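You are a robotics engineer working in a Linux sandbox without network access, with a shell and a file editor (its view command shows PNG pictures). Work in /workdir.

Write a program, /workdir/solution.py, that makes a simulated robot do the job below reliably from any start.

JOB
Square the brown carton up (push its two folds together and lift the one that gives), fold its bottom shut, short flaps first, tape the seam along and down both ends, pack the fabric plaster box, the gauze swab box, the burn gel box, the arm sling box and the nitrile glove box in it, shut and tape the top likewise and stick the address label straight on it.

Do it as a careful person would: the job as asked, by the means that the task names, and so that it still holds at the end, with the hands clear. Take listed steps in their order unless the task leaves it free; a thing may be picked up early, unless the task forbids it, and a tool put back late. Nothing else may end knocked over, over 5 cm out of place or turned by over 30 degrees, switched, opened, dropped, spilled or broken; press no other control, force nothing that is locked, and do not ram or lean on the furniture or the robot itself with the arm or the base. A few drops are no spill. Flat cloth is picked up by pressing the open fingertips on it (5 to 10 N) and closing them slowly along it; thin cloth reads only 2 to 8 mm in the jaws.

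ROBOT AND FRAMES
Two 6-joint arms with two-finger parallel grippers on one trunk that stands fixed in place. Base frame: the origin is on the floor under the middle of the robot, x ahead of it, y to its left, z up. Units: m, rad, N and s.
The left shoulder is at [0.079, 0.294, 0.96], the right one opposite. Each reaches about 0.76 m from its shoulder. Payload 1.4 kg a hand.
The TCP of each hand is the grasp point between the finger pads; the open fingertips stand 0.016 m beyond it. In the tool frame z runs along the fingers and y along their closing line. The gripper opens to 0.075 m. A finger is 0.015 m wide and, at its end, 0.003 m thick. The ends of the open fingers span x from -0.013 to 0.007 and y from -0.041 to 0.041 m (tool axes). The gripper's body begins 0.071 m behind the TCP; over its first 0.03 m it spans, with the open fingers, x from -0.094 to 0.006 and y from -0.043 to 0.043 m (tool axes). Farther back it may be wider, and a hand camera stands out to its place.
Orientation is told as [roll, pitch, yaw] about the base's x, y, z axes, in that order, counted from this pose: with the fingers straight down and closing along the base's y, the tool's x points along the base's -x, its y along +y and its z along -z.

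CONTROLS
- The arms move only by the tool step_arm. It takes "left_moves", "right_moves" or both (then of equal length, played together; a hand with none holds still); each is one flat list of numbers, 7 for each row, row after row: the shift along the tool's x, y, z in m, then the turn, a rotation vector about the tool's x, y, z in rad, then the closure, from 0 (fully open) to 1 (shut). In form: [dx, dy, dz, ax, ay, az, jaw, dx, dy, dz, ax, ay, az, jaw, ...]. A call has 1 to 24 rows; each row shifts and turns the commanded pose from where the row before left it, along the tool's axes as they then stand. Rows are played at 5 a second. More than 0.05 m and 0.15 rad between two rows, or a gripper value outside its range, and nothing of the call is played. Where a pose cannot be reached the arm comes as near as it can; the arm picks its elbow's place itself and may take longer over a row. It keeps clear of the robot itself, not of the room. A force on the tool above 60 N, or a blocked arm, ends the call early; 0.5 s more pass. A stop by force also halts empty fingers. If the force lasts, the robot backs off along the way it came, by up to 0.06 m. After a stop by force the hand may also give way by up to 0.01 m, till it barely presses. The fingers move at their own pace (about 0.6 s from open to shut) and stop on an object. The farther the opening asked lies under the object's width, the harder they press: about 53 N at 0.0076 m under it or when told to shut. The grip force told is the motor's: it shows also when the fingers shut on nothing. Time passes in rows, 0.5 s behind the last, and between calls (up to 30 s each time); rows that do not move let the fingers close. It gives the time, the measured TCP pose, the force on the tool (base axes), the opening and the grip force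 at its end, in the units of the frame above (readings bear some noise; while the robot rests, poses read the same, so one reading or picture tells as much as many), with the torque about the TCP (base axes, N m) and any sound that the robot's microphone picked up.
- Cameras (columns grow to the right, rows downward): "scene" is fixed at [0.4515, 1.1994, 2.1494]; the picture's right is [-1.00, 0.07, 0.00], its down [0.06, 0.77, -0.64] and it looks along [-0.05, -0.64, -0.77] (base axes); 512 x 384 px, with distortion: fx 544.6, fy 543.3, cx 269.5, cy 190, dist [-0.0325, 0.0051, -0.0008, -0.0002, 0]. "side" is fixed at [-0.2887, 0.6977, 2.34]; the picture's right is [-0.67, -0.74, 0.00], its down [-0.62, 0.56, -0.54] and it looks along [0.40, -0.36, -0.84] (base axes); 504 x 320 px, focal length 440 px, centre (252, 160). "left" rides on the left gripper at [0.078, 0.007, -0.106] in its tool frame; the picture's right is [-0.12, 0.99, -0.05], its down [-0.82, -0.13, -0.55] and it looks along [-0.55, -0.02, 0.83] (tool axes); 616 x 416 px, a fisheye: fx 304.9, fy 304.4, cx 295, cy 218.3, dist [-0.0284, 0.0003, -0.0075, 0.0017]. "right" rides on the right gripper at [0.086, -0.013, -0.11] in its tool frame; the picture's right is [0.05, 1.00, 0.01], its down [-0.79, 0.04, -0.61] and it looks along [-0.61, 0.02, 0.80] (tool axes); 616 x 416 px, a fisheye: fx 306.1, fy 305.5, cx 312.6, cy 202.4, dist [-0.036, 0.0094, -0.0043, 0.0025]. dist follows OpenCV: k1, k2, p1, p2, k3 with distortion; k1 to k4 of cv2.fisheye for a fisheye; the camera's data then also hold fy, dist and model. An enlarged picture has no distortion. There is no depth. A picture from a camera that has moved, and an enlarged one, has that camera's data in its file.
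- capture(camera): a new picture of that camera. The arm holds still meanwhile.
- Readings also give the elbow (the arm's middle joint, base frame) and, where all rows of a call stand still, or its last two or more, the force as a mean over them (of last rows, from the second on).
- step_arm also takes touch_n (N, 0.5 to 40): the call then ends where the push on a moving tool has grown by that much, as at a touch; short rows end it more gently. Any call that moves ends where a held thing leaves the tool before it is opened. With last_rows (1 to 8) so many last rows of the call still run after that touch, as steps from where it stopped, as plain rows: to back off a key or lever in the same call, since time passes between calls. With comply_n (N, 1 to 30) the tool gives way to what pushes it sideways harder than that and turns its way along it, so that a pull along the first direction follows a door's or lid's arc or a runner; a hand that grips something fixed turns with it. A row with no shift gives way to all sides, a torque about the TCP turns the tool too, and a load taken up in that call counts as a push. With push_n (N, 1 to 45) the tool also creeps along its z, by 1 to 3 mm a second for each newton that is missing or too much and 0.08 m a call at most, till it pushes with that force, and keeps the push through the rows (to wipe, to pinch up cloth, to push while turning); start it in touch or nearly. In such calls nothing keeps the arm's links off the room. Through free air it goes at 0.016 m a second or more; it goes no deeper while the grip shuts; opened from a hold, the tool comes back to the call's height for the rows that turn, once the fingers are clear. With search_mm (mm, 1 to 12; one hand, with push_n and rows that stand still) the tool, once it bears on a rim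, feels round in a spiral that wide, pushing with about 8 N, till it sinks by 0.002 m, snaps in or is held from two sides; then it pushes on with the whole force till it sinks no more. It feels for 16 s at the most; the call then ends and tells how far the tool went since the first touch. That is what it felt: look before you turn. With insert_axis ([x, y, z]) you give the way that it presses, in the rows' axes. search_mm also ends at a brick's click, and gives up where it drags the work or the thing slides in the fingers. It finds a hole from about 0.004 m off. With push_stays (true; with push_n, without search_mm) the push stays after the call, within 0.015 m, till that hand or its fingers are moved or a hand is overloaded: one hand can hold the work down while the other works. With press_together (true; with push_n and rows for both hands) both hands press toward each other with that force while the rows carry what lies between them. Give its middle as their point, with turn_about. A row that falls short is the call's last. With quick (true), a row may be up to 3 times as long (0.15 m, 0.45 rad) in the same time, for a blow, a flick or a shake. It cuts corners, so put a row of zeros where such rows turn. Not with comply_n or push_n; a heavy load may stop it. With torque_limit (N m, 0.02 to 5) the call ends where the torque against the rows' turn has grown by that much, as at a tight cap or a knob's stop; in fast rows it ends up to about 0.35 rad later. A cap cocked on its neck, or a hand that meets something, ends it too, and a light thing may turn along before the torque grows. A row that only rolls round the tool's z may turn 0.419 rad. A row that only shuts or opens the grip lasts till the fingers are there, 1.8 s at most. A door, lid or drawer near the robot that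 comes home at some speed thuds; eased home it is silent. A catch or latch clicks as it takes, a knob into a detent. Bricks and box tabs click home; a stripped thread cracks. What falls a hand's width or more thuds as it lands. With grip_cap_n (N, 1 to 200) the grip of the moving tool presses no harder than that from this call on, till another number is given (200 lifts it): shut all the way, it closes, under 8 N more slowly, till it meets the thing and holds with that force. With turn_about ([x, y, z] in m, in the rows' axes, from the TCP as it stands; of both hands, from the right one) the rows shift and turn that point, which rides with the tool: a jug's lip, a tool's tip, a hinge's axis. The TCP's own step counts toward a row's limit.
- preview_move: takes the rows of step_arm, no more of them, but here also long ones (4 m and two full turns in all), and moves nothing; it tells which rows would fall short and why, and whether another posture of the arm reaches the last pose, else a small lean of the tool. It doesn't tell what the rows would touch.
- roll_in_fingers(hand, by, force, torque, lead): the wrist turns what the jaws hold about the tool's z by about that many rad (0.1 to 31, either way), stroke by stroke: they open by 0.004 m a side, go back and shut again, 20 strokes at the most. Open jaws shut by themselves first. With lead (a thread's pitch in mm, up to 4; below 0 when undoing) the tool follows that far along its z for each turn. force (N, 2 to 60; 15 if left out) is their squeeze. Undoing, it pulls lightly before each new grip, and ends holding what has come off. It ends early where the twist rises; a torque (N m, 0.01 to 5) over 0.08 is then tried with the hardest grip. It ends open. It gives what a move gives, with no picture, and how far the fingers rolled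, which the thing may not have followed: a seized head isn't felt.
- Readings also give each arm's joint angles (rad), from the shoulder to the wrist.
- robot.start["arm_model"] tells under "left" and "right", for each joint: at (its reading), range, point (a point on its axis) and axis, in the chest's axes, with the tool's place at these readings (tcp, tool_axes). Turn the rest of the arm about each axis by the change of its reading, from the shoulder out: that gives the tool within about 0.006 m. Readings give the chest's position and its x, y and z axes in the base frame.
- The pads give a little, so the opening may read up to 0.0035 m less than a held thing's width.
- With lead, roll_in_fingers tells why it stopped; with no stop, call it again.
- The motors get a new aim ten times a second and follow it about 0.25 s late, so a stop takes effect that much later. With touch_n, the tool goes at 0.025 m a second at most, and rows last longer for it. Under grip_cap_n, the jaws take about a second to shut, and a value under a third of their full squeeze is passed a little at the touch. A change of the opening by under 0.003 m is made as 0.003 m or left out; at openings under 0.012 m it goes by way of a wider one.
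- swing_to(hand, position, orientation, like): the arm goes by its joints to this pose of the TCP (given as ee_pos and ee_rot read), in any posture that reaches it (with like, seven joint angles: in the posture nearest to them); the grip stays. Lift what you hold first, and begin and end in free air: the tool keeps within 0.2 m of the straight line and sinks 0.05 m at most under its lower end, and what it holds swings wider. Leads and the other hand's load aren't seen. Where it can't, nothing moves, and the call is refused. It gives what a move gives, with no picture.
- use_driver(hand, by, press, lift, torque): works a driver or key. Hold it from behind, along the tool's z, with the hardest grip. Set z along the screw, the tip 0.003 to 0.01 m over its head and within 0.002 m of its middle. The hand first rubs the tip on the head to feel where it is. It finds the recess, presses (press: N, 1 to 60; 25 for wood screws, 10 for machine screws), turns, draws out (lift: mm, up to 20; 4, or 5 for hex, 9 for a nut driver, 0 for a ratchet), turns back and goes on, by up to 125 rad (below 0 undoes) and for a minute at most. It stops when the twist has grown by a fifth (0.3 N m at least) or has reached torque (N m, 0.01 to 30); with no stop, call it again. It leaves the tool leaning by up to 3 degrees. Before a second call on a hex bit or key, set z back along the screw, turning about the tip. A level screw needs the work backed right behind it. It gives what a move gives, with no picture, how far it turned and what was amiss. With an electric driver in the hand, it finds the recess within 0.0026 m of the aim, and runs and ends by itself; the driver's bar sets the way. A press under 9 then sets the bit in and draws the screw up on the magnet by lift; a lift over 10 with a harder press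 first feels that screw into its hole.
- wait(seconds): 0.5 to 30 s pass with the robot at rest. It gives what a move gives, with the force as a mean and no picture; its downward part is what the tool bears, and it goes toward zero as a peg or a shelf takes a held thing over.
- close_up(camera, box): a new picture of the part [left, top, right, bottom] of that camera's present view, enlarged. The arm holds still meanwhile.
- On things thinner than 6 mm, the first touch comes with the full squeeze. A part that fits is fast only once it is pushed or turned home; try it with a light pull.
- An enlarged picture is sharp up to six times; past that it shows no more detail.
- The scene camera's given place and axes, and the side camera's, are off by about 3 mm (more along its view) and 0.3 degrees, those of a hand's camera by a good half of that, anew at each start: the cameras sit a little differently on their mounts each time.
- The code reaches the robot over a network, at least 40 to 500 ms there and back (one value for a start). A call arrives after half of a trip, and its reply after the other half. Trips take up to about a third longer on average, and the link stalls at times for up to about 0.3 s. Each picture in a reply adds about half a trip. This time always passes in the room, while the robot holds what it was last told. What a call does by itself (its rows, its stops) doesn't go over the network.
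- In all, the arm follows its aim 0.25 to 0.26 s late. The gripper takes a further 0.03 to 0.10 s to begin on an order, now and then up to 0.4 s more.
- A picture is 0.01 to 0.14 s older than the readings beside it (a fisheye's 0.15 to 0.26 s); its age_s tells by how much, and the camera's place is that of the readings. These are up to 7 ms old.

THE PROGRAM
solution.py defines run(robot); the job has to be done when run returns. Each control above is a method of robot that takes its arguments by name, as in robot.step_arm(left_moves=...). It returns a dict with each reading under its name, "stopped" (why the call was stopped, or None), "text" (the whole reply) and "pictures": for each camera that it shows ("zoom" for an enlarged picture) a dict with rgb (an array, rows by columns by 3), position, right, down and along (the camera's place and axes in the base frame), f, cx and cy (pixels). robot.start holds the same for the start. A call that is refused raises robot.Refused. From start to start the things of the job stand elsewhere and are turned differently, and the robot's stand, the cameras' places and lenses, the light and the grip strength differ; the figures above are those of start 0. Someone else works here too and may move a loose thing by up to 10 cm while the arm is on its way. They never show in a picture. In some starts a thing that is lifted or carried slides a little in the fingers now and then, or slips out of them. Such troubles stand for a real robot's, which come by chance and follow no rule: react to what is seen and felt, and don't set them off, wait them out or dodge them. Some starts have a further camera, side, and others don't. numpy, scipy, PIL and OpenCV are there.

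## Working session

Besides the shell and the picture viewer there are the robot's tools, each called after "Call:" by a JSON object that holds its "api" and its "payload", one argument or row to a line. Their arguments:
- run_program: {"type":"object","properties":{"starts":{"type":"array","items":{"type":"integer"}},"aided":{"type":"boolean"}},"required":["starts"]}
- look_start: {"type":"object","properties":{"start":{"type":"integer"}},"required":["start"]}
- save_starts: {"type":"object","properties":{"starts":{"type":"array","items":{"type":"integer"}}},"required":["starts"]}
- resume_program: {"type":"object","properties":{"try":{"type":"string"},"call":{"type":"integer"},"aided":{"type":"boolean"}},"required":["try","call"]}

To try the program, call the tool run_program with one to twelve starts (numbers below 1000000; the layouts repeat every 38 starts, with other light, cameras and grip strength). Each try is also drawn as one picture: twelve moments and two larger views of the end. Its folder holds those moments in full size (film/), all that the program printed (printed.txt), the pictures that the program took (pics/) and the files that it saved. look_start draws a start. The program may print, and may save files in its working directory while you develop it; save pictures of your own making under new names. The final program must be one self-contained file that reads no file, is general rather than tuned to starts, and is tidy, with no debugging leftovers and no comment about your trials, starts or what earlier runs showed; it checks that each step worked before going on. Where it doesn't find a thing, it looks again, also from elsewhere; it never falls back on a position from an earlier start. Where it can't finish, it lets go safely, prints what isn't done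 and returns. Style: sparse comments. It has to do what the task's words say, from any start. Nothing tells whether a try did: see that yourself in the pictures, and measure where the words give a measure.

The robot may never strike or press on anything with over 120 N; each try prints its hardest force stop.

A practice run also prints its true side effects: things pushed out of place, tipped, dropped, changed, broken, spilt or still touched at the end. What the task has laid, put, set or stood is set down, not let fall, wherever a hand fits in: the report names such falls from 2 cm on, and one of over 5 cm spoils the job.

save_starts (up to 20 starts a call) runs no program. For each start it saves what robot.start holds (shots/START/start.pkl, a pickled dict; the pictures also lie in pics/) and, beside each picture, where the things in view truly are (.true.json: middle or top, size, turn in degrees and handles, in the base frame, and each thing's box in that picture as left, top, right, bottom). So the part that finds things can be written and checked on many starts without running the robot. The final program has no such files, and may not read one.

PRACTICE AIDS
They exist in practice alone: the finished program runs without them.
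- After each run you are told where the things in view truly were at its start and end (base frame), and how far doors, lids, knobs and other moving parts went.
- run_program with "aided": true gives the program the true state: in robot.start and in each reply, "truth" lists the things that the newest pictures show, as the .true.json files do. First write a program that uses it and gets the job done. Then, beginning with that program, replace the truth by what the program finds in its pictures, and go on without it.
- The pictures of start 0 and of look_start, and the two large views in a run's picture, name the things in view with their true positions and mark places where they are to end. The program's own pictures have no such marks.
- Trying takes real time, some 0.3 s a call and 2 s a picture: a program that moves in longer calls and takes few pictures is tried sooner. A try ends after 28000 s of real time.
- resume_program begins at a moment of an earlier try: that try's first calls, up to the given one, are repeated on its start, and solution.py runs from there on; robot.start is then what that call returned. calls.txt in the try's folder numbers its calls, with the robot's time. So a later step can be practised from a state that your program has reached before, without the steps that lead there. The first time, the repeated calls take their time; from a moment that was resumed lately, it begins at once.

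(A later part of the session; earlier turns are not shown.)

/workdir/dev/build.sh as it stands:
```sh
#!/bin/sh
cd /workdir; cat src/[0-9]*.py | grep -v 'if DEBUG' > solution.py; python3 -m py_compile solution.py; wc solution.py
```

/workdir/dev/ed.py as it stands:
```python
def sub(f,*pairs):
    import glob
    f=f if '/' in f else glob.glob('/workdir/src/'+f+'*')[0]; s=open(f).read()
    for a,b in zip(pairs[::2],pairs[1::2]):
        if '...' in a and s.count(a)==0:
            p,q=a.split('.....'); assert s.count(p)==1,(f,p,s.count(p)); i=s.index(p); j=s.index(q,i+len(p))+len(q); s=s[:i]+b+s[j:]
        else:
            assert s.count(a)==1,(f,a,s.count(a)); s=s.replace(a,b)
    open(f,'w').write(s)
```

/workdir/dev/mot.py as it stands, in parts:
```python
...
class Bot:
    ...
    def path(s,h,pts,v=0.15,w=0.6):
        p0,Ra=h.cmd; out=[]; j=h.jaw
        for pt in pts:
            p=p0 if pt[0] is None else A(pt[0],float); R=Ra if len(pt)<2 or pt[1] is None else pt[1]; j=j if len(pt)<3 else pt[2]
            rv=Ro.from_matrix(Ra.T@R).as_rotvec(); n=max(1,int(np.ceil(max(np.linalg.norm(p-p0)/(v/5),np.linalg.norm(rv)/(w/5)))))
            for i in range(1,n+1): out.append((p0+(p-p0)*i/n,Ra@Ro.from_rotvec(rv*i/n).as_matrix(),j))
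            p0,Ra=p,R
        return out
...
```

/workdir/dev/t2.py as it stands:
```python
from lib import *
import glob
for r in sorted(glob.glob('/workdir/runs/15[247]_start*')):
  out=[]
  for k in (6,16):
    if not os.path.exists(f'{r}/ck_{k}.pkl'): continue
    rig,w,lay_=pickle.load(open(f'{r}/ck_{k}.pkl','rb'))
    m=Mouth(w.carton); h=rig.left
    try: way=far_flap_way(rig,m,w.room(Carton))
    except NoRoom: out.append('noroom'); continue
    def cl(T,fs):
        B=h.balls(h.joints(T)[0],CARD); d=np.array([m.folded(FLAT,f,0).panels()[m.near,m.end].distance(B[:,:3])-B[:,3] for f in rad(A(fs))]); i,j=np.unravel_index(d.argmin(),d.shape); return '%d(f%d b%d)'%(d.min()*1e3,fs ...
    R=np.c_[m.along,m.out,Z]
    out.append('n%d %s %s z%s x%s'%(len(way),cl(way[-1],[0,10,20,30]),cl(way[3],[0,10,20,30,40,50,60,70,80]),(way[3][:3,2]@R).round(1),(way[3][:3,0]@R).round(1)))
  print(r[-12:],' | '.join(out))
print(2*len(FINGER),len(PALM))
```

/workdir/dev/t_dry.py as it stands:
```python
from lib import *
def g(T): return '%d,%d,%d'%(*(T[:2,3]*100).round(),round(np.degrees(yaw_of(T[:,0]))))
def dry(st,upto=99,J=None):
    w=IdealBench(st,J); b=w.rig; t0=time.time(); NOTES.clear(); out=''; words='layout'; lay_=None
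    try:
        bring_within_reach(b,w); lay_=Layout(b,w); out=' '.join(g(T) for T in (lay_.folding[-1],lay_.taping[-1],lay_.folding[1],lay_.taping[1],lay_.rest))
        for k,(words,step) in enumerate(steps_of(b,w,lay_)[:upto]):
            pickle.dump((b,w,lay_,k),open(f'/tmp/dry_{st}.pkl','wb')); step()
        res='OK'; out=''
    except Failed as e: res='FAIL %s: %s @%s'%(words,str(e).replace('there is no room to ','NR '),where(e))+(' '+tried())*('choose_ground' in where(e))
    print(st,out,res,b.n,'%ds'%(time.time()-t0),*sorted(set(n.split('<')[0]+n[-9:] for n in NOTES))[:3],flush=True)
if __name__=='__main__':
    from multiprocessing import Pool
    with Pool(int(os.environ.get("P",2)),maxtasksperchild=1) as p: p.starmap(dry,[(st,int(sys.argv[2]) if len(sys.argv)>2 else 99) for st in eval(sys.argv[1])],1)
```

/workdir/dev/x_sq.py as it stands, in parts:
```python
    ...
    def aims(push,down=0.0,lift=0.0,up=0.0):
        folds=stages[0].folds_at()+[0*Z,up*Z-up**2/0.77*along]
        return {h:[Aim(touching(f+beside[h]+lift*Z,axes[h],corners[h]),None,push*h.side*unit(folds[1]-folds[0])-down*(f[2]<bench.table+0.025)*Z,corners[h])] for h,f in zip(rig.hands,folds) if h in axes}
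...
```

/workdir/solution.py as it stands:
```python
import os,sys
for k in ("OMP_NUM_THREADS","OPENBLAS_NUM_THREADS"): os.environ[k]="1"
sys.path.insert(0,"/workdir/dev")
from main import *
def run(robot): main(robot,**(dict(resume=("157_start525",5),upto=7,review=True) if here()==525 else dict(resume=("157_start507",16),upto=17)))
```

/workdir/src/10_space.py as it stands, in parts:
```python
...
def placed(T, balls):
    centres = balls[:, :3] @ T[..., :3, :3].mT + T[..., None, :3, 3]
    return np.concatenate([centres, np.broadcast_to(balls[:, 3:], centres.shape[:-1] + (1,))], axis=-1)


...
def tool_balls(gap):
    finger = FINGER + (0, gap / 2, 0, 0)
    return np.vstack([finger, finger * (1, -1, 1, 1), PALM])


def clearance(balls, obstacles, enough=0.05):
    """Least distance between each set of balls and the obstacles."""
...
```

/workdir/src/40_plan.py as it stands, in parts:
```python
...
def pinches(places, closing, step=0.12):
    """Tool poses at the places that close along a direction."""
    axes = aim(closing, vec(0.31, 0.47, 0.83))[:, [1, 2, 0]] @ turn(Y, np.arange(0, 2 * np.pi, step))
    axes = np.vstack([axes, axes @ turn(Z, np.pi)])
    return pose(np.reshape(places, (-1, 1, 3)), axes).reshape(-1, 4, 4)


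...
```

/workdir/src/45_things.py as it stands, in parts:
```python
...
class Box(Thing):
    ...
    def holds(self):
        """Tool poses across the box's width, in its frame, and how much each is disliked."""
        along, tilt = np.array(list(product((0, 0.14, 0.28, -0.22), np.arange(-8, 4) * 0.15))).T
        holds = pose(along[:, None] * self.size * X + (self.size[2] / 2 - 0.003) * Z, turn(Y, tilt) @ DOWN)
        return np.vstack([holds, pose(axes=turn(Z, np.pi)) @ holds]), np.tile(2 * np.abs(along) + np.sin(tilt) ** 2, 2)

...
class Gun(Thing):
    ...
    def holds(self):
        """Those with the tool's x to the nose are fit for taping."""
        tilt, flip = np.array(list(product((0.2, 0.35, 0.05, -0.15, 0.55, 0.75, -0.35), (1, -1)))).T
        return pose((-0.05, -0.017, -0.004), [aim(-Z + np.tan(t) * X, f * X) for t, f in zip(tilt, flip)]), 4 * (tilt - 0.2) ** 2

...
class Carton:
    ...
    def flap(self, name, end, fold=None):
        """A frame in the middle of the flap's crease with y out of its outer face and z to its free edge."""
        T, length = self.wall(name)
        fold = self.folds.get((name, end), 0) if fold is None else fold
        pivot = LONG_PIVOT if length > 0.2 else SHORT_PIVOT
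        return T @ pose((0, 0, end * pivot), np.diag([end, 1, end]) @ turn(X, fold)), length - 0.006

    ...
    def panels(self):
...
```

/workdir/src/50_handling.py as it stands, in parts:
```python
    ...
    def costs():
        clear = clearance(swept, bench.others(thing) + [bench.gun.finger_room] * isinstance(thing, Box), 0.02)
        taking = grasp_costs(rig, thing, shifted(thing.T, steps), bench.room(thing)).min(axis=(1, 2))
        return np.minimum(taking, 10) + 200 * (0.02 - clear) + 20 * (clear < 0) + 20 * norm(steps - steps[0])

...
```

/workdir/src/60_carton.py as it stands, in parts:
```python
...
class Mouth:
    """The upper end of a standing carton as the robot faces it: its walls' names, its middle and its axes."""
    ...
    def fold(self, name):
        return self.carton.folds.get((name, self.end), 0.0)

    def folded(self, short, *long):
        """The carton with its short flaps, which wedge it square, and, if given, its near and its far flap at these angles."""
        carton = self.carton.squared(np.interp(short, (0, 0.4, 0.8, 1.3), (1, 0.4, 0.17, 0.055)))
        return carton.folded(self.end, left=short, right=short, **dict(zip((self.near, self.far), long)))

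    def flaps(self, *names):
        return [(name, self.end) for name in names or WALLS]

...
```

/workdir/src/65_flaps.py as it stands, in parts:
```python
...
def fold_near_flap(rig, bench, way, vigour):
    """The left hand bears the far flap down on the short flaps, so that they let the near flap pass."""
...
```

```bash
cd /workdir; cat > /tmp/e2.py <<'E'
import sys; sys.path.insert(0,'/workdir/dev')
from ed import sub
sub('65','def fold_near_flap(rig, bench, way, vigour):','def fold_near_flap(rig, bench, way):',
'''    aims = [replace(goal, push=goal.push * np.interp(fold, (0.5, 1), (vigour, 1))) for goal, fold in zip(aims, NEAR_FOLDS)] + aims[-1:]
''','''    aims += aims[-1:]
''','Aim(T, 0, -4 * vigour * Z - goal.push','Aim(T, 0, -4 * Z - goal.push',
'''    for vigour in (1, 1.5, 2):
        if Mouth(bench.carton).fold(mouth.near) < 0.62:
            fold_near_flap(rig, bench, way[3:], vigour)''','''    for _ in range(3):
        if Mouth(bench.carton).fold(mouth.near) < 0.62:
            fold_near_flap(rig, bench, way[3:])''',
'plan = right, mouth, NEAR_FOLDS,','plan = right, mouth, np.maximum(NEAR_FOLDS, mouth.fold(mouth.near) - 0.1),',
'''def far_holds(mouth, flap):
    return pinches(at(flap, 0.058 * Z) + 0.095 * mouth.along, flap[:3, 1], 0.06)''',
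'''def far_holds(mouth, flap, alongs=(0.095,)):
    return pinches(at(flap, 0.058 * Z) + np.outer(alongs, mouth.along), flap[:3, 1], 0.06)''',
'holds = inv(flaps[0]) @ far_holds(mouth, flaps[0])','holds = inv(flaps[0]) @ far_holds(mouth, flaps[0], (0.095, 0.102))',
'''    k = np.argmin(costs[:5].sum(axis=0) + np.minimum(costs[5:], 8).sum(axis=0))
''','''    passing = [mouth.folded(FLAT, fold).panels()[mouth.near, mouth.end] for fold in NEAR_FOLDS[:4]]
    blocking = 0.002 - clearance(placed(flaps[4] @ holds, tool_balls(CARD)), passing, 0.002)
    k = np.argmin(costs[:5].sum(axis=0) + np.minimum(costs[5:], 8).sum(axis=0) + 2000 * blocking + 500 * np.abs(holds[:, 0, 3]))
''')
E
python3 /tmp/e2.py; sed -i "s/out.append('n%d %s %s z%s x%s'%(len(way),/out.append('a%d n%d %s %s %s z%s x%s'%(1e3*(way[3][:3,3]-m.middle)@m.along+.5,len(way),cl(way[-1],[0,5]),/; s/15\[247\]/15[47]/" dev/t2.py; dev/py t2.py | sed -E 's/\[ +/[/g; s/ +/ /g; s/ x\[[^]]*\]//g'; sed -n 76,81p src/10_space.py
```

```text
154_start415 a93 n7 10(f5 b68) 4(f30 b28) 13(f50 b60) z[-1. 0.2 -0.2] | a98 n6 13(f5 b68) 8(f30 b64) 16(f50 b60) z[-1. 0.2 -0.2]
154_start464 a93 n7 11(f5 b68) 5(f30 b28) 13(f50 b60) z[-1. 0.1 -0.1] | a97 n7 8(f0 b68) 4(f30 b28) 15(f50 b60) z[-0.9 0.2 -0.2]
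154_start466 a95 n7 13(f5 b68) 7(f30 b28) 14(f50 b60) z[-1. 0.2 -0.2] | a96 n6 12(f5 b68) 7(f30 b64) 15(f50 b60) z[-1. 0.2 -0.2]
154_start471 a95 n7 11(f5 b68) 5(f30 b28) 14(f50 b60) z[-1. 0.2 -0.2] | a104 n6 3(f5 b68) 2(f30 b64) 15(f30 b64) z[-0.9 0.3 -0.3]
154_start474 a95 n7 5(f0 b68) 1(f30 b28) 13(f50 b60) z[-0.9 0.2 -0.2]
154_start480 a95 n7 10(f5 b68) 5(f30 b28) 14(f50 b60) z[-1. 0.2 -0.2] | a102 n6 11(f5 b68) 7(f30 b64) 16(f50 b60) z[-0.9 0.2 -0.2]
154_start482 a102 n7 10(f0 b68) 7(f30 b28) 16(f50 b60) z[-0.9 0.2 -0.2] | a104 n5 4(f5 b68) 2(f30 b64) 15(f30 b64) z[-0.9 0.3 -0.3]
154_start485 a92 n6 10(f5 b68) 4(f30 b64) 13(f50 b60) z[-1. 0.1 -0.1] | a104 n7 8(f0 b68) 6(f30 b28) 16(f50 b60) z[-0.9 0.3 -0.3]
154_start491 a91 n7 9(f5 b68) 3(f30 b28) 13(f50 b60) z[-1. 0.1 -0.1] | a98 n6 9(f5 b68) 6(f30 b64) 15(f50 b60) z[-0.9 0.2 -0.2]
157_start507 a96 n7 13(f5 b68) 8(f30 b28) 15(f50 b60) z[-1. 0.2 -0.2] | a103 n5 2(f5 b68) 0(f30 b64) 13(f30 b64) z[-0.9 0.3 -0.3]
157_start516 a92 n7 9(f5 b68) 3(f30 b28) 13(f50 b60) z[-1. 0.1 -0.1] | a104 n5 6(f5 b68) 4(f30 b64) 15(f30 b64) z[-0.9 0.3 -0.3]
157_start521 a99 n7 6(f0 b68) 2(f30 b28) 13(f50 b60) z[-1. 0.2 -0.2] | a98 n5 8(f5 b68) 4(f30 b64) 15(f50 b60) z[-0.9 0.2 -0.2]
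157_start525 a92 n7 12(f5 b68) 5(f30 b28) 13(f50 b60) z[-1. 0.1 -0.1] | a98 n5 5(f5 b68) 1(f30 b64) 14(f30 b64) z[-0.9 0.3 -0.3]
72 27
# z, thickness and the x of the back edge
SECTIONS = ((0.0145, 0.003, -0.008), (0.009, 0.004, -0.014), (0.003, 0.005, -0.019), (-0.004, 0.007, -0.025),
            (-0.012, 0.011, -0.032), (-0.022, 0.015, -0.039), (-0.033, 0.019, -0.05), (-0.046, 0.023, -0.072),
            (-0.06, 0.026, -0.098))
FINGER = np.vstack([string((back + t / 2, t / 2, z), (0.007 - t / 2, t / 2, z), t / 2, 4) for z, t, back in SECTIONS])
PALM = np.vstack([string((-0.088, y, -0.083), (-0.005, y, -0.083), 0.015, 5) for y in (-0.033, 0, 0.033)]
```

```bash
cd /workdir; python3 - <<'E'
import sys; sys.path.insert(0,'/workdir/dev')
from ed import sub
sub('65','"""Poses of the left hand as it folds the far flap in a pinch, beside the right hand."""','"""Poses of the left hand as it folds the far flap in a pinch, beside the right hand and out of the near flap\'s way."""')
E
(timeout 200 dev/py t_dry.py '[13]' > /tmp/d1.txt 2>&1 &) ; timeout 200 dev/py t_dry.py '[31]' 2>&1 | tail -3 | cut -c1-300; sleep 5; tail -3 /tmp/d1.txt | cut -c1-300; dev/build.sh; python3 -m pyflakes solution.py 2>&1 | head; ls dev; awk 'length>150' solution.py | wc -l
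```

```text
31  OK 771 78s
13  OK 696 67s
  3137  19299 159864 solution.py
python3.13: No module named pyflakes
__pycache__
an.py
an2.py
ba.py
benches.pkl
benches.py
build.sh
data.py
dry
ed.py
ends.py
final_v1.py.txt
final_v2.py.txt
kin.py
layouts.py
lib.py
main.py
mot.py
peek_prog.py
py
rips.py
seq.py
sol
solt
sq.py
t.py
t1.py
t2.py
t3.py
t_cal.py
t_cal2.py
t_dry.py
t_limbs.py
t_map.py
t_see.py
t_stat.py
t_stat2.py
t_survey.py
t_tape.py
tru
up.py
who
x_fold.py
x_gun.py
x_label.py
x_pack.py
x_short.py
x_sq.py
x_tape.py
x_tape1.py
0
```

```bash
cd /workdir; cp solution.py dev/final_v3.py.txt; free -m | head -2
```

```text
               total        used        free      shared  buff/cache   available
Mem:            3983         384        3385          13         497        3599
```

Call:
{"api": "run_program", "payload": {
  "starts": [532,536,540,543,548,551,556,561,565,569]
}}

```text
start 532: the program ran to its end; ended at 1427 s after 1001 calls; force stops 0; side effects: none; picture: runs/160_start532/film.png
truly, at the start (base frame, m): brown carton middle [0.415, 0.091, 0.74], turned -69.0 degrees; fabric plaster box middle [0.446, 0.379, 0.75], turned -99.0 degrees; brown carton inside top [0.373, 0.075, 0.817], turned -69.0 degrees; gauze swab box middle [0.354, 0.388, 0.756], turned 35.0 degrees; burn gel box middle [0.478, -0.474, 0.752], turned 118.0 degrees; arm sling box middle [0.714, -0.366, 0.752], turned 98.0 degrees; nitrile glove box middle [0.36, 0.313, 0.753], turned -158.0 degrees; address label middle [0.546, 0.411, 0.813], turned -58.0 degrees; brown carton back bottom flap middle [0.386, -0.081, 0.748], turned to 0.0 degrees (shut 90.0, open 0.0); brown carton front bottom flap middle [0.332, 0.059, 0.74], turned to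 0.0 degrees (shut 90.0, open 0.0); brown carton left bottom flap middle [0.323, 0.093, 0.747], turned to 0.0 degrees (shut 90.0, open 0.0); brown carton left wall middle [0.402, 0.124, 0.747], turned to 2.0 degrees (shut 90.0, open 0.0); brown carton back wall middle [0.469, -0.049, 0.748], turned to 178.0 degrees (shut 90.0, open 0.0); brown carton left top flap middle [0.481, 0.155, 0.747], turned to 0.0 degrees (shut 90.0, open 0.0); brown carton front top flap middle [0.498, 0.123, 0.74], turned to 0.0 degrees (shut 90.0, open 0.0); brown carton back top flap middle [0.552, -0.016, 0.748], turned to 0.0 degrees (shut 90.0, open 0.0)
truly, at the end (base frame, m): brown carton middle [0.505, 0.04, 0.79], turned -45.0 degrees; fabric plaster box middle [0.472, -0.071, 0.757], turned -43.0 degrees; arm sling box middle [0.512, -0.302, 0.762], turned 33.0 degrees; address label middle [0.546, 0.411, 0.813], turned -58.0 degrees
truly, parts that move: brown carton back bottom flap turns from 90 (shut) to 0 (open) degrees: 0 at the start, -12.9 to 90.3 on the way, 90.2 at the end; brown carton front bottom flap turns from 90 (shut) to 0 (open) degrees: 0 at the start, 0 to 90.3 on the way, 90.2 at the end; brown carton left bottom flap turns from 90 (shut) to 0 (open) degrees: 0 at the start, 0 to 148.3 on the way, 89.9 at the end; brown carton left wall turns from 90 (shut) to 0 (open) degrees: 2 at the start, 2 to 135 on the way, 87.5 at the end; brown carton back wall turns from 90 (shut) to 0 (open) degrees: 178 at the start, 45 to 178 on the way, 92.5 at the end; brown carton left top flap turns from 90 (shut) to 0 (open) degrees: 0 at the start, 0 to 2.3 on the way, 1.3 at the end; brown carton front top flap turns from 90 (shut) to 0 (open) degrees: 0 at the start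, -0.3 to 2.2 on the way, 1.1 at the end; brown carton back top flap turns from 90 (shut) to 0 (open) degrees: 0 at the start, -7.5 to 1.4 on the way, -1.4 at the end
trouble: the arm sling box has slipped out of the fingers
trouble: the arm sling box was not gripped
trouble: the arm sling box was not gripped
trouble: the arm sling box was not gripped
trouble: the arm sling box was not gripped
trouble: the arm sling box was not gripped
trouble: the arm sling box was not gripped
Stopped, because the arm sling box was not gripped. Not done: pack the boxes, fold the top's short flaps, fold the top's long flaps, tape the top, stick the label on, put the tape gun back, take the hands away.

start 536: the program ran to its end; ended at 2003 s after 1116 calls; force stops 0; side effects: none; picture: runs/160_start536/film.png
truly, at the start (base frame, m): brown carton middle [0.399, 0.068, 0.748], turned -91.0 degrees; fabric plaster box middle [0.258, 0.229, 0.759], turned 97.0 degrees; brown carton inside top [0.354, 0.069, 0.825], turned -91.0 degrees; gauze swab box middle [0.282, -0.409, 0.765], turned 115.0 degrees; burn gel box middle [0.331, 0.382, 0.761], turned -41.0 degrees; arm sling box middle [0.424, 0.222, 0.761], turned -150.0 degrees; nitrile glove box middle [0.502, -0.455, 0.762], turned 55.0 degrees; address label middle [0.531, 0.31, 0.821], turned -91.0 degrees; red tape gun middle [0.412, -0.28, 0.775], turned 10.0 degrees; brown carton right bottom flap middle [0.309, -0.115, 0.75], turned to -0.0 degrees (shut 90.0, open 0.0); brown carton right wall middle [0.394, -0.117, 0.75], turned to 2.0 degrees (shut 90.0, open 0.0); brown carton back bottom flap middle [0.306, -0.079, 0.757], turned to 0.0 degrees (shut 90.0, open 0.0); brown carton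 back wall middle [0.395, -0.082, 0.757], turned to 178.0 degrees (shut 90.0, open 0.0); label feeder middle [0.566, 0.309, 0.784], turned -91.0 degrees; brown carton left bottom flap middle [0.315, 0.105, 0.754], turned to 0.0 degrees (shut 90.0, open 0.0); brown carton back top flap middle [0.484, -0.084, 0.757], turned to 0.0 degrees (shut 90.0, open 0.0)
truly, at the end (base frame, m): brown carton middle [0.429, 0.021, 0.798], turned -50.0 degrees; fabric plaster box middle [0.408, -0.005, 0.8], turned -42.0 degrees; brown carton inside top [0.37, -0.029, 0.754], turned -50.0 degrees; gauze swab box middle [0.378, 0.029, 0.772], turned -54.0 degrees; burn gel box middle [0.442, -0.048, 0.768], turned 133.0 degrees; arm sling box middle [0.366, -0.1, 0.768], turned -50.0 degrees; nitrile glove box middle [0.409, -0.063, 0.777], turned 135.0 degrees; address label middle [0.345, -0.054, 0.851], turned -140.0 degrees; red tape gun middle [0.411, -0.28, 0.775], turned 12.0 degrees; brown carton back wall middle [0.313, -0.08, 0.799], turned to 91.0 degrees (shut 90.0, open 0.0)
truly, parts that move: brown carton right bottom flap turns from 90 (shut) to 0 (open) degrees: -0 at the start, -0 to 149.5 on the way, 89.7 at the end; brown carton right wall turns from 90 (shut) to 0 (open) degrees: 2 at the start, 2 to 92.5 on the way, 89 at the end; brown carton back bottom flap turns from 90 (shut) to 0 (open) degrees: 0 at the start, -17 to 90.3 on the way, 90 at the end; brown carton back wall turns from 90 (shut) to 0 (open) degrees: 178 at the start, 45 to 178 on the way, 91 at the end; brown carton left bottom flap turns from 90 (shut) to 0 (open) degrees: 0 at the start, 0 to 139.4 on the way, 89.7 at the end; brown carton back top flap turns from 90 (shut) to 0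 (open) degrees: 0 at the start, -9.4 to 90.3 on the way, 90.2 at the end; brown carton left wall turns from 90 (shut) to 0 (open) degrees: 2 at the start, 2 to 135 on the way, 89 at the end; brown carton left top flap turns from 90 (shut) to 0 (open) degrees: 0 at the start, 0 to 111.4 on the way, 89.9 at the end
The job is done.

start 540: the program ran to its end; ended at 1502 s after 994 calls; force stops 0; side effects: none; picture: runs/160_start540/film.png
truly, at the start (base frame, m): brown carton middle [0.467, 0.027, 0.748], turned -87.0 degrees; fabric plaster box middle [0.605, -0.509, 0.759], turned 144.0 degrees; brown carton inside top [0.423, 0.025, 0.825], turned -87.0 degrees; gauze swab box middle [0.694, -0.484, 0.765], turned -92.0 degrees; burn gel box middle [0.388, 0.255, 0.761], turned 44.0 degrees; arm sling box middle [0.472, 0.371, 0.761], turned 14.0 degrees; nitrile glove box middle [0.511, 0.288, 0.762], turned -165.0 degrees; address label middle [0.616, 0.325, 0.822], turned -79.0 degrees; brown carton back bottom flap middle [0.385, -0.127, 0.758], turned to 0.0 degrees (shut 90.0, open 0.0); brown carton back wall middle [0.474, -0.123, 0.758], turned to 178.0 degrees (shut 90.0, open 0.0); brown carton front bottom flap middle [0.378, 0.023, 0.748], turned to 0.0 degrees (shut 90.0, open 0.0); brown carton left bottom flap middle [0.381, 0.058, 0.755], turned to 0.0 degrees (shut 90.0, open 0.0); brown carton left wall middle [0.465, 0.062, 0.755], turned to 2.0 degrees (shut 90.0, open 0.0); brown carton back top flap middle [0.563, -0.118, 0.758], turned to 0.0 degrees (shut 90.0, open 0.0); brown carton front top flap middle [0.556, 0.031, 0.748], turned to 0.0 degrees (shut 90.0, open 0.0); brown carton left top flap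 middle [0.55, 0.066, 0.755], turned to 0.0 degrees (shut 90.0, open 0.0)
truly, at the end (base frame, m): brown carton middle [0.628, 0.067, 0.799], turned -49.0 degrees; fabric plaster box middle [0.44, -0.274, 0.787], turned 27.0 degrees; gauze swab box middle [0.635, -0.002, 0.772], turned 144.0 degrees; arm sling box middle [0.596, -0.05, 0.768], turned 143.0 degrees; nitrile glove box middle [0.593, 0.065, 0.797], turned -49.0 degrees; address label middle [0.616, 0.325, 0.822], turned -79.0 degrees; red tape gun middle [0.447, -0.453, 0.776], turned 45.0 degrees
truly, parts that move: brown carton back bottom flap turns from 90 (shut) to 0 (open) degrees: 0 at the start, -8.9 to 90.3 on the way, 90.1 at the end; brown carton back wall turns from 90 (shut) to 0 (open) degrees: 178 at the start, 45 to 178 on the way, 90.3 at the end; brown carton front bottom flap turns from 90 (shut) to 0 (open) degrees: 0 at the start, -0.1 to 90.3 on the way, 90.1 at the end; brown carton left bottom flap turns from 90 (shut) to 0 (open) degrees: 0 at the start, 0 to 140.3 on the way, 89.8 at the end; brown carton left wall turns from 90 (shut) to 0 (open) degrees: 2 at the start, 2 to 135 on the way, 89.7 at the end; brown carton back top flap turns from 90 (shut) to 0 (open) degrees: 0 at the start, -6.2 to 11.3 on the way, 1.4 at the end; brown carton front top flap turns from 90 (shut) to 0 (open) degrees: 0 at the start, -1.5 to 2.4 on the way, 0.3 at the end; brown carton left top flap turns from 90 (shut) to 0 (open) degrees: 0 at the start, 0 to 0 on the way, -0 at the end
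trouble: the nitrile glove box is no longer where it was
trouble: something keeps the fabric plaster box from its place
trouble: something keeps the fabric plaster box from its place
trouble: there is no room to lay down the fabric plaster box
trouble: there is no room to lay down the fabric plaster box
trouble: there is no room to lay down the fabric plaster box
Stopped, because there is no room to lay down the fabric plaster box. Not done: pack the boxes, fold the top's short flaps, fold the top's long flaps, tape the top, stick the label on, put the tape gun back, take the hands away.

start 543: the program ran to its end; ended at 2084 s after 1241 calls; force stops 0; side effects: none; picture: runs/160_start543/film.png
truly, at the start (base frame, m): brown carton middle [0.425, -0.102, 0.746], turned -105.0 degrees; fabric plaster box middle [0.604, 0.221, 0.756], turned -32.0 degrees; brown carton inside top [0.382, -0.091, 0.822], turned -105.0 degrees; gauze swab box middle [0.414, 0.193, 0.762], turned -168.0 degrees; burn gel box middle [0.218, -0.567, 0.758], turned -18.0 degrees; arm sling box middle [0.435, 0.068, 0.758], turned 143.0 degrees; nitrile glove box middle [0.405, -0.646, 0.759], turned -57.0 degrees; address label middle [0.609, 0.102, 0.819], turned -105.0 degrees; red tape gun middle [0.369, -0.446, 0.773], turned -5.0 degrees; brown carton right bottom flap middle [0.295, -0.259, 0.748], turned to -0.0 degrees (shut 90.0, open 0.0); brown carton right wall middle [0.377, -0.281, 0.748], turned to 2.0 degrees (shut 90.0, open 0.0); brown carton back bottom flap middle [0.3, -0.224, 0.755], turned to 0.0 degrees (shut 90.0, open 0.0); brown carton back wall middle [0.386, -0.247, 0.755], turned to 178.0 degrees (shut 90.0, open 0.0);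 brown carton back top flap middle [0.472, -0.27, 0.755], turned to 0.0 degrees (shut 90.0, open 0.0)
truly, at the end (base frame, m): brown carton middle [0.459, -0.098, 0.796], turned -52.0 degrees; fabric plaster box middle [0.403, -0.179, 0.763], turned 114.0 degrees; brown carton inside top [0.399, -0.146, 0.752], turned -52.0 degrees; burn gel box middle [0.4, -0.192, 0.79], turned 117.0 degrees; arm sling box middle [0.434, -0.126, 0.799], turned -45.0 degrees; nitrile glove box middle [0.462, -0.163, 0.766], turned 129.0 degrees; address label middle [0.432, -0.127, 0.849], turned -142.0 degrees; red tape gun middle [0.37, -0.446, 0.773], turned -5.0 degrees; brown carton back wall middle [0.342, -0.198, 0.796], turned to 92.2 degrees (shut 90.0, open 0.0); brown carton back top flap middle [0.372, -0.174, 0.847], turned to 90.1 degrees (shut 90.0, open 0.0); brown carton right top flap middle [0.445, -0.207, 0.843], turned to 89.9 degrees (shut 90.0, open 0.0); brown carton right wall middle [0.47, -0.236, 0.796], turned to 87.8 degrees (shut 90.0, open 0.0)
truly, parts that move: brown carton right bottom flap turns from 90 (shut) to 0 (open) degrees: -0 at the start, -0 to 134.8 on the way, 89.7 at the end; brown carton right wall turns from 90 (shut) to 0 (open) degrees: 2 at the start, 2 to 135 on the way, 87.8 at the end; brown carton back bottom flap turns from 90 (shut) to 0 (open) degrees: 0 at the start, -12.4 to 90.3 on the way, 90 at the end; brown carton back wall turns from 90 (shut) to 0 (open) degrees: 178 at the start, 45 to 178 on the way, 92.2 at the end; brown carton back top flap turns from 90 (shut) to 0 (open) degrees: 0 at the start, -9.1 to 90.3 on the way, 90.1 at the end; brown carton front bottom flap turns from 90 (shut) to 0 (open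) degrees: 0 at the start, 0 to 90.3 on the way, 90 at the end; brown carton left bottom flap turns from 90 (shut) to 0 (open) degrees: 0 at the start, 0 to 147.7 on the way, 89.7 at the end; brown carton left wall turns from 90 (shut) to 0 (open) degrees: 2 at the start, 2 to 135 on the way, 87.8 at the end
trouble: the arm sling box has slipped out of the fingers
The job is done.

start 548: the program ran to its end; ended at 2298 s after 1194 calls; force stops 0; side effects: none; picture: runs/160_start548/film.png
truly, at the start (base frame, m): brown carton middle [0.454, 0.234, 0.751], turned -91.0 degrees; fabric plaster box middle [0.422, 0.451, 0.762], turned 105.0 degrees; brown carton inside top [0.409, 0.235, 0.828], turned -91.0 degrees; gauze swab box middle [0.509, -0.316, 0.768], turned 16.0 degrees; burn gel box middle [0.378, 0.527, 0.764], turned 10.0 degrees; arm sling box middle [0.653, -0.346, 0.764], turned -113.0 degrees; nitrile glove box middle [0.313, 0.445, 0.765], turned 93.0 degrees; address label middle [0.574, 0.424, 0.824], turned -109.0 degrees; brown carton left bottom flap middle [0.369, 0.271, 0.757], turned to 0.0 degrees (shut 90.0, open 0.0); brown carton back bottom flap middle [0.362, 0.086, 0.76], turned to 0.0 degrees (shut 90.0, open 0.0); brown carton front bottom flap middle [0.365, 0.236, 0.751], turned to 0.0 degrees (shut 90.0, open 0.0); brown carton left wall middle [0.454, 0.269, 0.757], turned to 2.0 degrees (shut 90.0, open 0.0); brown carton back wall middle [0.451, 0.084, 0.76], turned to 178.0 degrees (shut 90.0, open 0.0); brown carton left top flap middle [0.539, 0.268, 0.757], turned to 0.0 degrees (shut 90.0, open 0.0); brown carton back top flap middle [0.54, 0.083, 0.76], turned to 0.0 degrees (shut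 90.0, open 0.0); brown carton front top flap middle [0.543, 0.233, 0.751], turned to 0.0 degrees (shut 90.0, open 0.0)
truly, at the end (base frame, m): brown carton middle [0.474, 0.14, 0.801], turned -47.0 degrees; fabric plaster box middle [0.412, 0.147, 0.769], turned -52.0 degrees; gauze swab box middle [0.442, 0.113, 0.803], turned 139.0 degrees; burn gel box middle [0.43, 0.031, 0.803], turned 125.0 degrees; arm sling box middle [0.48, 0.079, 0.772], turned -38.0 degrees; nitrile glove box middle [0.426, 0.028, 0.772], turned -54.0 degrees; address label middle [0.393, 0.061, 0.854], turned -136.0 degrees; brown carton left wall middle [0.342, 0.168, 0.802], turned to 88.8 degrees (shut 90.0, open 0.0); brown carton left top flap middle [0.369, 0.141, 0.848], turned to 90.5 degrees (shut 90.0, open 0.0)
truly, parts that move: brown carton left bottom flap turns from 90 (shut) to 0 (open) degrees: 0 at the start, 0 to 147.9 on the way, 89.7 at the end; brown carton back bottom flap turns from 90 (shut) to 0 (open) degrees: 0 at the start, -13.7 to 90.3 on the way, 90 at the end; brown carton front bottom flap turns from 90 (shut) to 0 (open) degrees: 0 at the start, 0 to 90.3 on the way, 90 at the end; brown carton left wall turns from 90 (shut) to 0 (open) degrees: 2 at the start, 2 to 135 on the way, 88.8 at the end; brown carton back wall turns from 90 (shut) to 0 (open) degrees: 178 at the start, 45 to 178 on the way, 91.2 at the end; brown carton left top flap turns from 90 (shut) to 0 (open) degrees: 0 at the start, 0 to 149.6 on the way, 90.5 at the end; brown carton back top flap turns from 90 (shut) to 0 (open) degrees: 0 at the start, -9 to 90.3 on the way, 90.1 at the end; brown carton front top flap turns from 90 (shut) to 0 (open) degrees: 0 at the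 start, -1.8 to 90.3 on the way, 90.1 at the end
trouble: the fabric plaster box is no longer where it was
The job is done.

start 551: the program ran to its end; ended at 300 s after 215 calls; force stops 0; side effects: none; picture: runs/160_start551/film.png
truly, at the start (base frame, m): brown carton middle [0.376, -0.001, 0.743], turned -98.0 degrees; fabric plaster box middle [0.458, 0.245, 0.754], turned -146.0 degrees; brown carton inside top [0.332, 0.005, 0.819], turned -98.0 degrees; gauze swab box middle [0.356, 0.166, 0.76], turned -32.0 degrees; burn gel box middle [0.407, -0.564, 0.756], turned 115.0 degrees; arm sling box middle [0.353, 0.29, 0.756], turned -57.0 degrees; nitrile glove box middle [0.184, -0.506, 0.757], turned 165.0 degrees; address label middle [0.574, 0.154, 0.816], turned -75.0 degrees; brown carton left wall middle [0.381, 0.034, 0.749], turned to 2.0 degrees (shut 90.0, open 0.0); brown carton left bottom flap middle [0.297, 0.045, 0.749], turned to 0.0 degrees (shut 90.0, open 0.0); red tape gun middle [0.339, -0.373, 0.77], turned 1.0 degrees; brown carton front bottom flap middle [0.288, 0.011, 0.743], turned to 0.0 degrees (shut 90.0, open 0.0); brown carton left top flap middle [0.465, 0.022, 0.749], turned to 0.0 degrees (shut 90.0, open 0.0); brown carton front top flap middle [0.464, -0.013, 0.743], turned to 0.0 degrees (shut 90.0, open 0.0); label feeder middle [0.608, 0.163, 0.778], turned -75.0 degrees; brown carton back wall middle [0.355, -0.15, 0.752], turned to 178.0 degrees (shut 90.0, open 0.0)
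truly, at the end (base frame, m): brown carton middle [0.369, -0.072, 0.743], turned -106.0 degrees; fabric plaster box middle [0.458, 0.245, 0.754], turned -146.0 degrees; gauze swab box middle [0.577, 0.275, 0.76], turned 75.0 degrees; burn gel box middle [0.407, -0.564, 0.756], turned 115.0 degrees; arm sling box middle [0.353, 0.29, 0.756], turned -57.0 degrees; nitrile glove box middle [0.184, -0.506, 0.757], turned 165.0 degrees; address label middle [0.574, 0.154, 0.816], turned -75.0 degrees; red tape gun middle [0.292, -0.56, 0.77], turned -105.0 degrees; brown carton right bottom flap middle [0.257, -0.152, 0.819], turned to 0.0 degrees (shut 90.0, open 0.0); brown carton right wall middle [0.339, -0.176, 0.82], turned to 92.4 degrees (shut 90.0, open 0.0); brown carton right top flap middle [0.42, -0.2, 0.819], turned to 0.0 degrees (shut 90.0, open 0.0)
truly, parts that move: brown carton left wall turns from 90 (shut) to 0 (open) degrees: 2 at the start, 2 to 135 on the way, 92.4 at the end; brown carton left bottom flap turns from 90 (shut) to 0 (open) degrees: 0 at the start, 0 to 1.5 on the way, 1.2 at the end; brown carton front bottom flap turns from 90 (shut) to 0 (open) degrees: 0 at the start, 0 to 0 on the way, 0 at the end; brown carton left top flap turns from 90 (shut) to 0 (open) degrees: 0 at the start, 0 to 0 on the way, -0 at the end; brown carton front top flap turns from 90 (shut) to 0 (open) degrees: 0 at the start, 0 to 0 on the way, 0 at the end; brown carton back wall turns from 90 (shut) to 0 (open) degrees: 178 at the start, 45 to 178 on the way, 87.6 at the end; brown carton right wall turns from 90 (shut) to 0 (open) degrees: 2 at the start, 2 to 135 on the way, 92.4 at the end; brown carton right top flap turns from 90 (shut) to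 0 (open) degrees: -0 at the start, -0 to -0 on the way, 0 at the end
trouble: there is no room to stand the carton up
trouble: there is no room to stand the carton up
trouble: there is no room to stand the carton up
trouble: there is no room to stand the carton up
trouble: there is no room to stand the carton up
Stopped, because there is no room to stand the carton up. Not done: stand the carton up, fold the bottom's short flaps, fold the bottom's long flaps, tape the bottom, make room, turn the carton over, pack the boxes, fold the top's short flaps, fold the top's long flaps, tape the top, stick the label on, put the tape gun back, take the hands away.

start 556: the program ran to its end; ended at 2034 s after 1193 calls; force stops 0; side effects: none; picture: runs/160_start556/film.png
truly, at the start (base frame, m): brown carton middle [0.518, 0.137, 0.744], turned -90.0 degrees; fabric plaster box middle [0.389, 0.297, 0.754], turned 136.0 degrees; brown carton inside top [0.474, 0.137, 0.82], turned -90.0 degrees; gauze swab box middle [0.524, 0.291, 0.759], turned -32.0 degrees; burn gel box middle [0.471, -0.36, 0.756], turned 71.0 degrees; arm sling box middle [0.625, -0.336, 0.756], turned -51.0 degrees; nitrile glove box middle [0.403, 0.435, 0.757], turned 43.0 degrees; address label middle [0.628, 0.336, 0.817], turned -75.0 degrees; red tape gun middle [0.572, -0.217, 0.771], turned 3.0 degrees; brown carton right bottom flap middle [0.434, -0.048, 0.746], turned to -0.0 degrees (shut 90.0, open 0.0)
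truly, at the end (base frame, m): brown carton middle [0.541, -0.003, 0.794], turned -39.0 degrees; fabric plaster box middle [0.505, -0.106, 0.789], turned -48.0 degrees; gauze swab box middle [0.551, -0.056, 0.767], turned 156.0 degrees; burn gel box middle [0.474, -0.003, 0.763], turned 130.0 degrees; nitrile glove box middle [0.51, -0.035, 0.795], turned 141.0 degrees; address label middle [0.472, -0.092, 0.847], turned -128.0 degrees
truly, parts that move: brown carton right bottom flap turns from 90 (shut) to 0 (open) degrees: -0 at the start, -0 to 129.9 on the way, 89.7 at the end; brown carton left bottom flap turns from 90 (shut) to 0 (open) degrees: 0 at the start, 0 to 138.8 on the way, 89.7 at the end; brown carton front bottom flap turns from 90 (shut) to 0 (open) degrees: 0 at the start, -0.3 to 90.3 on the way, 90 at the end; brown carton left wall turns from 90 (shut) to 0 (open) degrees: 2 at the start, 2 to 135 on the way, 89.1 at the end; brown carton left top flap turns from 90 (shut) to 0 (open) degrees: 0 at the start, 0 to 142.1 on the way, 89.9 at the end; brown carton front top flap turns from 90 (shut) to 0 (open) degrees: 0 at the start, -1.1 to 90.3 on the way, 90.2 at the end; brown carton back bottom flap turns from 90 (shut) to 0 (open) degrees: 0 at the start, -10.2 to 90.3 on the way, 90 at the end; brown carton back wall turns from 90 (shut) to 0 (open) degrees: 178 at the start, 45 to 178 on the way, 90.9 at the end
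trouble: the gauze swab box is no longer where it was
The job is done.

start 561: the program ran to its end; ended at 2437 s after 1269 calls; force stops 0; side effects: none; picture: runs/160_start561/film.png
truly, at the start (base frame, m): brown carton middle [0.449, 0.21, 0.734], turned -76.0 degrees; fabric plaster box middle [0.286, 0.416, 0.745], turned -41.0 degrees; brown carton inside top [0.406, 0.199, 0.81], turned -76.0 degrees; gauze swab box middle [0.723, -0.242, 0.751], turned 139.0 degrees; burn gel box middle [0.344, 0.506, 0.747], turned -7.0 degrees; arm sling box middle [0.463, -0.291, 0.747], turned -99.0 degrees; nitrile glove box middle [0.435, 0.386, 0.748], turned -13.0 degrees; address label middle [0.513, 0.478, 0.807], turned -76.0 degrees; brown carton back bottom flap middle [0.399, 0.043, 0.743], turned to 0.0 degrees (shut 90.0, open 0.0); label feeder middle [0.547, 0.486, 0.769], turned -76.0 degrees; brown carton left wall middle [0.441, 0.244, 0.74], turned to 2.0 degrees (shut 90.0, open 0.0); brown carton left bottom flap middle [0.358, 0.223, 0.74], turned to 0.0 degrees (shut 90.0, open 0.0); brown carton left top flap middle [0.523, 0.264, 0.74], turned to 0.0 degrees (shut 90.0, open 0.0); brown carton front bottom flap middle [0.363, 0.188, 0.734], turned to 0.0 degrees (shut 90.0, open 0.0); brown carton back wall middle [0.485, 0.064, 0.743], turned to 178.0 degrees (shut 90.0, open 0.0); brown carton front top flap middle [0.535, 0.231, 0.734], turned to 0.0 degrees (shut 90.0, open 0.0)
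truly, at the end (base frame, m): brown carton middle [0.489, 0.174, 0.784], turned -34.0 degrees; brown carton inside top [0.445, 0.111, 0.74], turned -34.0 degrees; address label middle [0.43, 0.079, 0.837], turned -124.0 degrees; brown carton left wall middle [0.354, 0.173, 0.784], turned to 88.8 degrees (shut 90.0, open 0.0); label feeder middle [0.546, 0.486, 0.769], turned -76.0 degrees; brown carton left top flap middle [0.386, 0.152, 0.831], turned to 89.8 degrees (shut 90.0, open 0.0)
truly, parts that move: brown carton back bottom flap turns from 90 (shut) to 0 (open) degrees: 0 at the start, -12.9 to 90.3 on the way, 90 at the end; brown carton left wall turns from 90 (shut) to 0 (open) degrees: 2 at the start, 2 to 135 on the way, 88.8 at the end; brown carton left bottom flap turns from 90 (shut) to 0 (open) degrees: 0 at the start, 0 to 134.7 on the way, 89.7 at the end; brown carton left top flap turns from 90 (shut) to 0 (open) degrees: 0 at the start, 0 to 133 on the way, 89.8 at the end; brown carton front bottom flap turns from 90 (shut) to 0 (open) degrees: 0 at the start, 0 to 90.3 on the way, 90 at the end; brown carton back wall turns from 90 (shut) to 0 (open) degrees: 178 at the start, 45 to 178 on the way, 91.2 at the end; brown carton front top flap turns from 90 (shut) to 0 (open) degrees: 0 at the start, -1.2 to 90.3 on the way, 90.1 at the end; brown carton back top flap turns from 90 (shut) to 0 (open) degrees: 0 at the start, -6 to 90.3 on the way, 90.1 at the end
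trouble: there is no room to push the carton's folds
trouble: there is no room to push the carton's folds
trouble: there is no room to push the carton's folds
trouble: there is no room to push the carton's folds
trouble: a move was stopped: stopped in row 18 (right hand): the arm was blocked (hand on something outside); the commanded pose is now the measured one
The job is done.

start 565: the program ran to its end; ended at 1596 s after 968 calls; force stops 0; side effects: none; picture: runs/160_start565/film.png
truly, at the start (base frame, m): brown carton middle [0.418, -0.03, 0.749], turned -96.0 degrees; fabric plaster box middle [0.413, 0.238, 0.76], turned 52.0 degrees; brown carton inside top [0.374, -0.025, 0.826], turned -96.0 degrees; gauze swab box middle [0.488, -0.535, 0.766], turned -67.0 degrees; burn gel box middle [0.501, 0.316, 0.762], turned 159.0 degrees; arm sling box middle [0.512, 0.19, 0.762], turned -2.0 degrees; nitrile glove box middle [0.262, -0.494, 0.763], turned 91.0 degrees; address label middle [0.638, 0.149, 0.822], turned -68.0 degrees; brown carton back bottom flap middle [0.315, -0.17, 0.758], turned to 0.0 degrees (shut 90.0, open 0.0); brown carton back wall middle [0.403, -0.179, 0.758], turned to 178.0 degrees (shut 90.0, open 0.0); brown carton back top flap middle [0.492, -0.188, 0.758], turned to 0.0 degrees (shut 90.0, open 0.0); red tape gun middle [0.407, -0.371, 0.776], turned -9.0 degrees; brown carton front bottom flap middle [0.33, -0.021, 0.749], turned to 0.0 degrees (shut 90.0, open 0.0); brown carton left bottom flap middle [0.337, 0.014, 0.756], turned to 0.0 degrees (shut 90.0, open 0.0); brown carton left wall middle [0.422, 0.005, 0.756], turned to 2.0 degrees (shut 90.0, open 0.0); brown carton front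 top flap middle [0.507, -0.038, 0.749], turned to 0.0 degrees (shut 90.0, open 0.0)
truly, at the end (base frame, m): brown carton middle [0.481, 0.348, 0.8], turned -93.0 degrees; fabric plaster box middle [0.369, 0.304, 0.767], turned 78.0 degrees; brown carton inside top [0.404, 0.352, 0.755], turned -93.0 degrees; gauze swab box middle [0.441, 0.335, 0.802], turned 97.0 degrees; burn gel box middle [0.386, 0.426, 0.8], turned -90.0 degrees; arm sling box middle [0.44, 0.294, 0.769], turned 91.0 degrees; nitrile glove box middle [0.449, 0.398, 0.77], turned -97.0 degrees; address label middle [0.638, 0.149, 0.822], turned -68.0 degrees; brown carton back top flap middle [0.332, 0.35, 0.888], turned to 7.0 degrees (shut 90.0, open 0.0); brown carton left top flap middle [0.41, 0.462, 0.885], turned to -1.5 degrees (shut 90.0, open 0.0); brown carton back wall middle [0.327, 0.35, 0.8], turned to 92.6 degrees (shut 90.0, open 0.0); red tape gun middle [0.378, -0.475, 0.776], turned 47.0 degrees; brown carton left wall middle [0.41, 0.461, 0.8], turned to 87.4 degrees (shut 90.0, open 0.0); brown carton left bottom flap middle [0.409, 0.422, 0.753], turned to 89.7 degrees (shut 90.0, open 0.0); brown carton back bottom flap middle [0.365, 0.348, 0.749], turned to 90.0 degrees (shut 90.0, open 0.0); brown carton front top flap middle [0.481, 0.348, 0.889], turned to 0.0 degrees (shut 90.0, open 0.0)
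truly, parts that move: brown carton back bottom flap turns from 90 (shut) to 0 (open) degrees: 0 at the start, -12.6 to 90.3 on the way, 90 at the end; brown carton back wall turns from 90 (shut) to 0 (open) degrees: 178 at the start, 45 to 178 on the way, 92.6 at the end; brown carton back top flap turns from 90 (shut) to 0 (open) degrees: 0 at the start, -6.4 to 25.8 on the way, 7 at the end; brown carton front bottom flap turns from 90 (shut) to 0 (open) degrees: 0 at the start, 0 to 90.3 on the way, 90 at the end; brown carton left bottom flap turns from 90 (shut) to 0 (open) degrees: 0 at the start, 0 to 128.1 on the way, 89.7 at the end; brown carton left wall turns from 90 (shut) to 0 (open) degrees: 2 at the start, 2 to 135 on the way, 87.4 at the end; brown carton front top flap turns from 90 (shut) to 0 (open) degrees: 0 at the start, -1.6 to 1.3 on the way, 0 at the end; brown carton left top flap turns from 90 (shut) to 0 (open) degrees: 0 at the start, -2.1 to 4 on the way, -1.5 at the end
trouble: a move was stopped: stopped in row 2 (right hand): the held thing left the tool; the commanded pose is now the measured one
trouble: something keeps the burn gel box from its place
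trouble: something keeps the burn gel box from its place
trouble: the burn gel box is not to be found
trouble: the burn gel box is not to be found
trouble: the burn gel box is not to be found
Stopped, because the burn gel box is not to be found. Not done: pack the boxes, fold the top's short flaps, fold the top's long flaps, tape the top, stick the label on, put the tape gun back, take the hands away.

start 569: the program ran to its end; ended at 2358 s after 1264 calls; force stops 0; side effects: none; picture: runs/160_start569/film.png
truly, at the start (base frame, m): brown carton middle [0.316, 0.093, 0.737], turned -88.0 degrees; fabric plaster box middle [0.387, 0.286, 0.747], turned -150.0 degrees; brown carton inside top [0.272, 0.091, 0.813], turned -88.0 degrees; gauze swab box middle [0.361, 0.372, 0.753], turned 14.0 degrees; burn gel box middle [0.239, 0.376, 0.749], turned -152.0 degrees; arm sling box middle [0.375, -0.427, 0.749], turned 53.0 degrees; nitrile glove box middle [0.674, -0.32, 0.75], turned -170.0 degrees; address label middle [0.497, 0.38, 0.809], turned -83.0 degrees; red tape gun middle [0.444, -0.235, 0.763], turned -42.0 degrees; label feeder middle [0.532, 0.384, 0.772], turned -83.0 degrees; brown carton right wall middle [0.322, -0.092, 0.738], turned to 2.0 degrees (shut 90.0, open 0.0); brown carton right bottom flap middle [0.237, -0.094, 0.738], turned to -0.0 degrees (shut 90.0, open 0.0); brown carton right top flap middle [0.407, -0.089, 0.738], turned to -0.0 degrees (shut 90.0, open 0.0); brown carton back wall middle [0.321, -0.057, 0.745], turned to 178.0 degrees (shut 90.0, open 0.0); brown carton back bottom flap middle [0.232, -0.059, 0.745], turned to 0.0 degrees (shut 90.0, open 0.0); brown carton back top flap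 middle [0.41, -0.054, 0.745], turned to 0.0 degrees (shut 90.0, open 0.0)
truly, at the end (base frame, m): brown carton middle [0.475, 0.138, 0.787], turned -82.0 degrees; brown carton inside top [0.399, 0.126, 0.742], turned -82.0 degrees; burn gel box middle [0.378, 0.081, 0.781], turned -89.0 degrees; arm sling box middle [0.436, 0.137, 0.79], turned 93.0 degrees; nitrile glove box middle [0.437, 0.185, 0.757], turned -90.0 degrees; address label middle [0.365, 0.117, 0.84], turned -171.0 degrees; brown carton left wall middle [0.383, 0.236, 0.787], turned to 89.1 degrees (shut 90.0, open 0.0); brown carton left top flap middle [0.389, 0.198, 0.834], turned to 89.7 degrees (shut 90.0, open 0.0); label feeder middle [0.532, 0.384, 0.772], turned -83.0 degrees; red tape gun middle [0.445, -0.235, 0.763], turned -41.0 degrees
truly, parts that move: brown carton right wall turns from 90 (shut) to 0 (open) degrees: 2 at the start, 2 to 92.8 on the way, 89.1 at the end; brown carton right bottom flap turns from 90 (shut) to 0 (open) degrees: -0 at the start, -0.1 to 147.9 on the way, 89.7 at the end; brown carton right top flap turns from 90 (shut) to 0 (open) degrees: -0 at the start, -0 to 119.1 on the way, 89.7 at the end; brown carton back wall turns from 90 (shut) to 0 (open) degrees: 178 at the start, 45 to 178 on the way, 90.9 at the end; brown carton back bottom flap turns from 90 (shut) to 0 (open) degrees: 0 at the start, -45.1 to 90.3 on the way, 89.9 at the end; brown carton back top flap turns from 90 (shut) to 0 (open) degrees: 0 at the start, -12 to 90.3 on the way, 90 at the end; brown carton left wall turns from 90 (shut) to 0 (open) degrees: 2 at the start, 2 to 135 on the way, 89.1 at the end; brown carton left top flap turns from 90 (shut) to 0 (open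) degrees: 0 at the start, 0 to 113.8 on the way, 89.7 at the end
The job is done.
```

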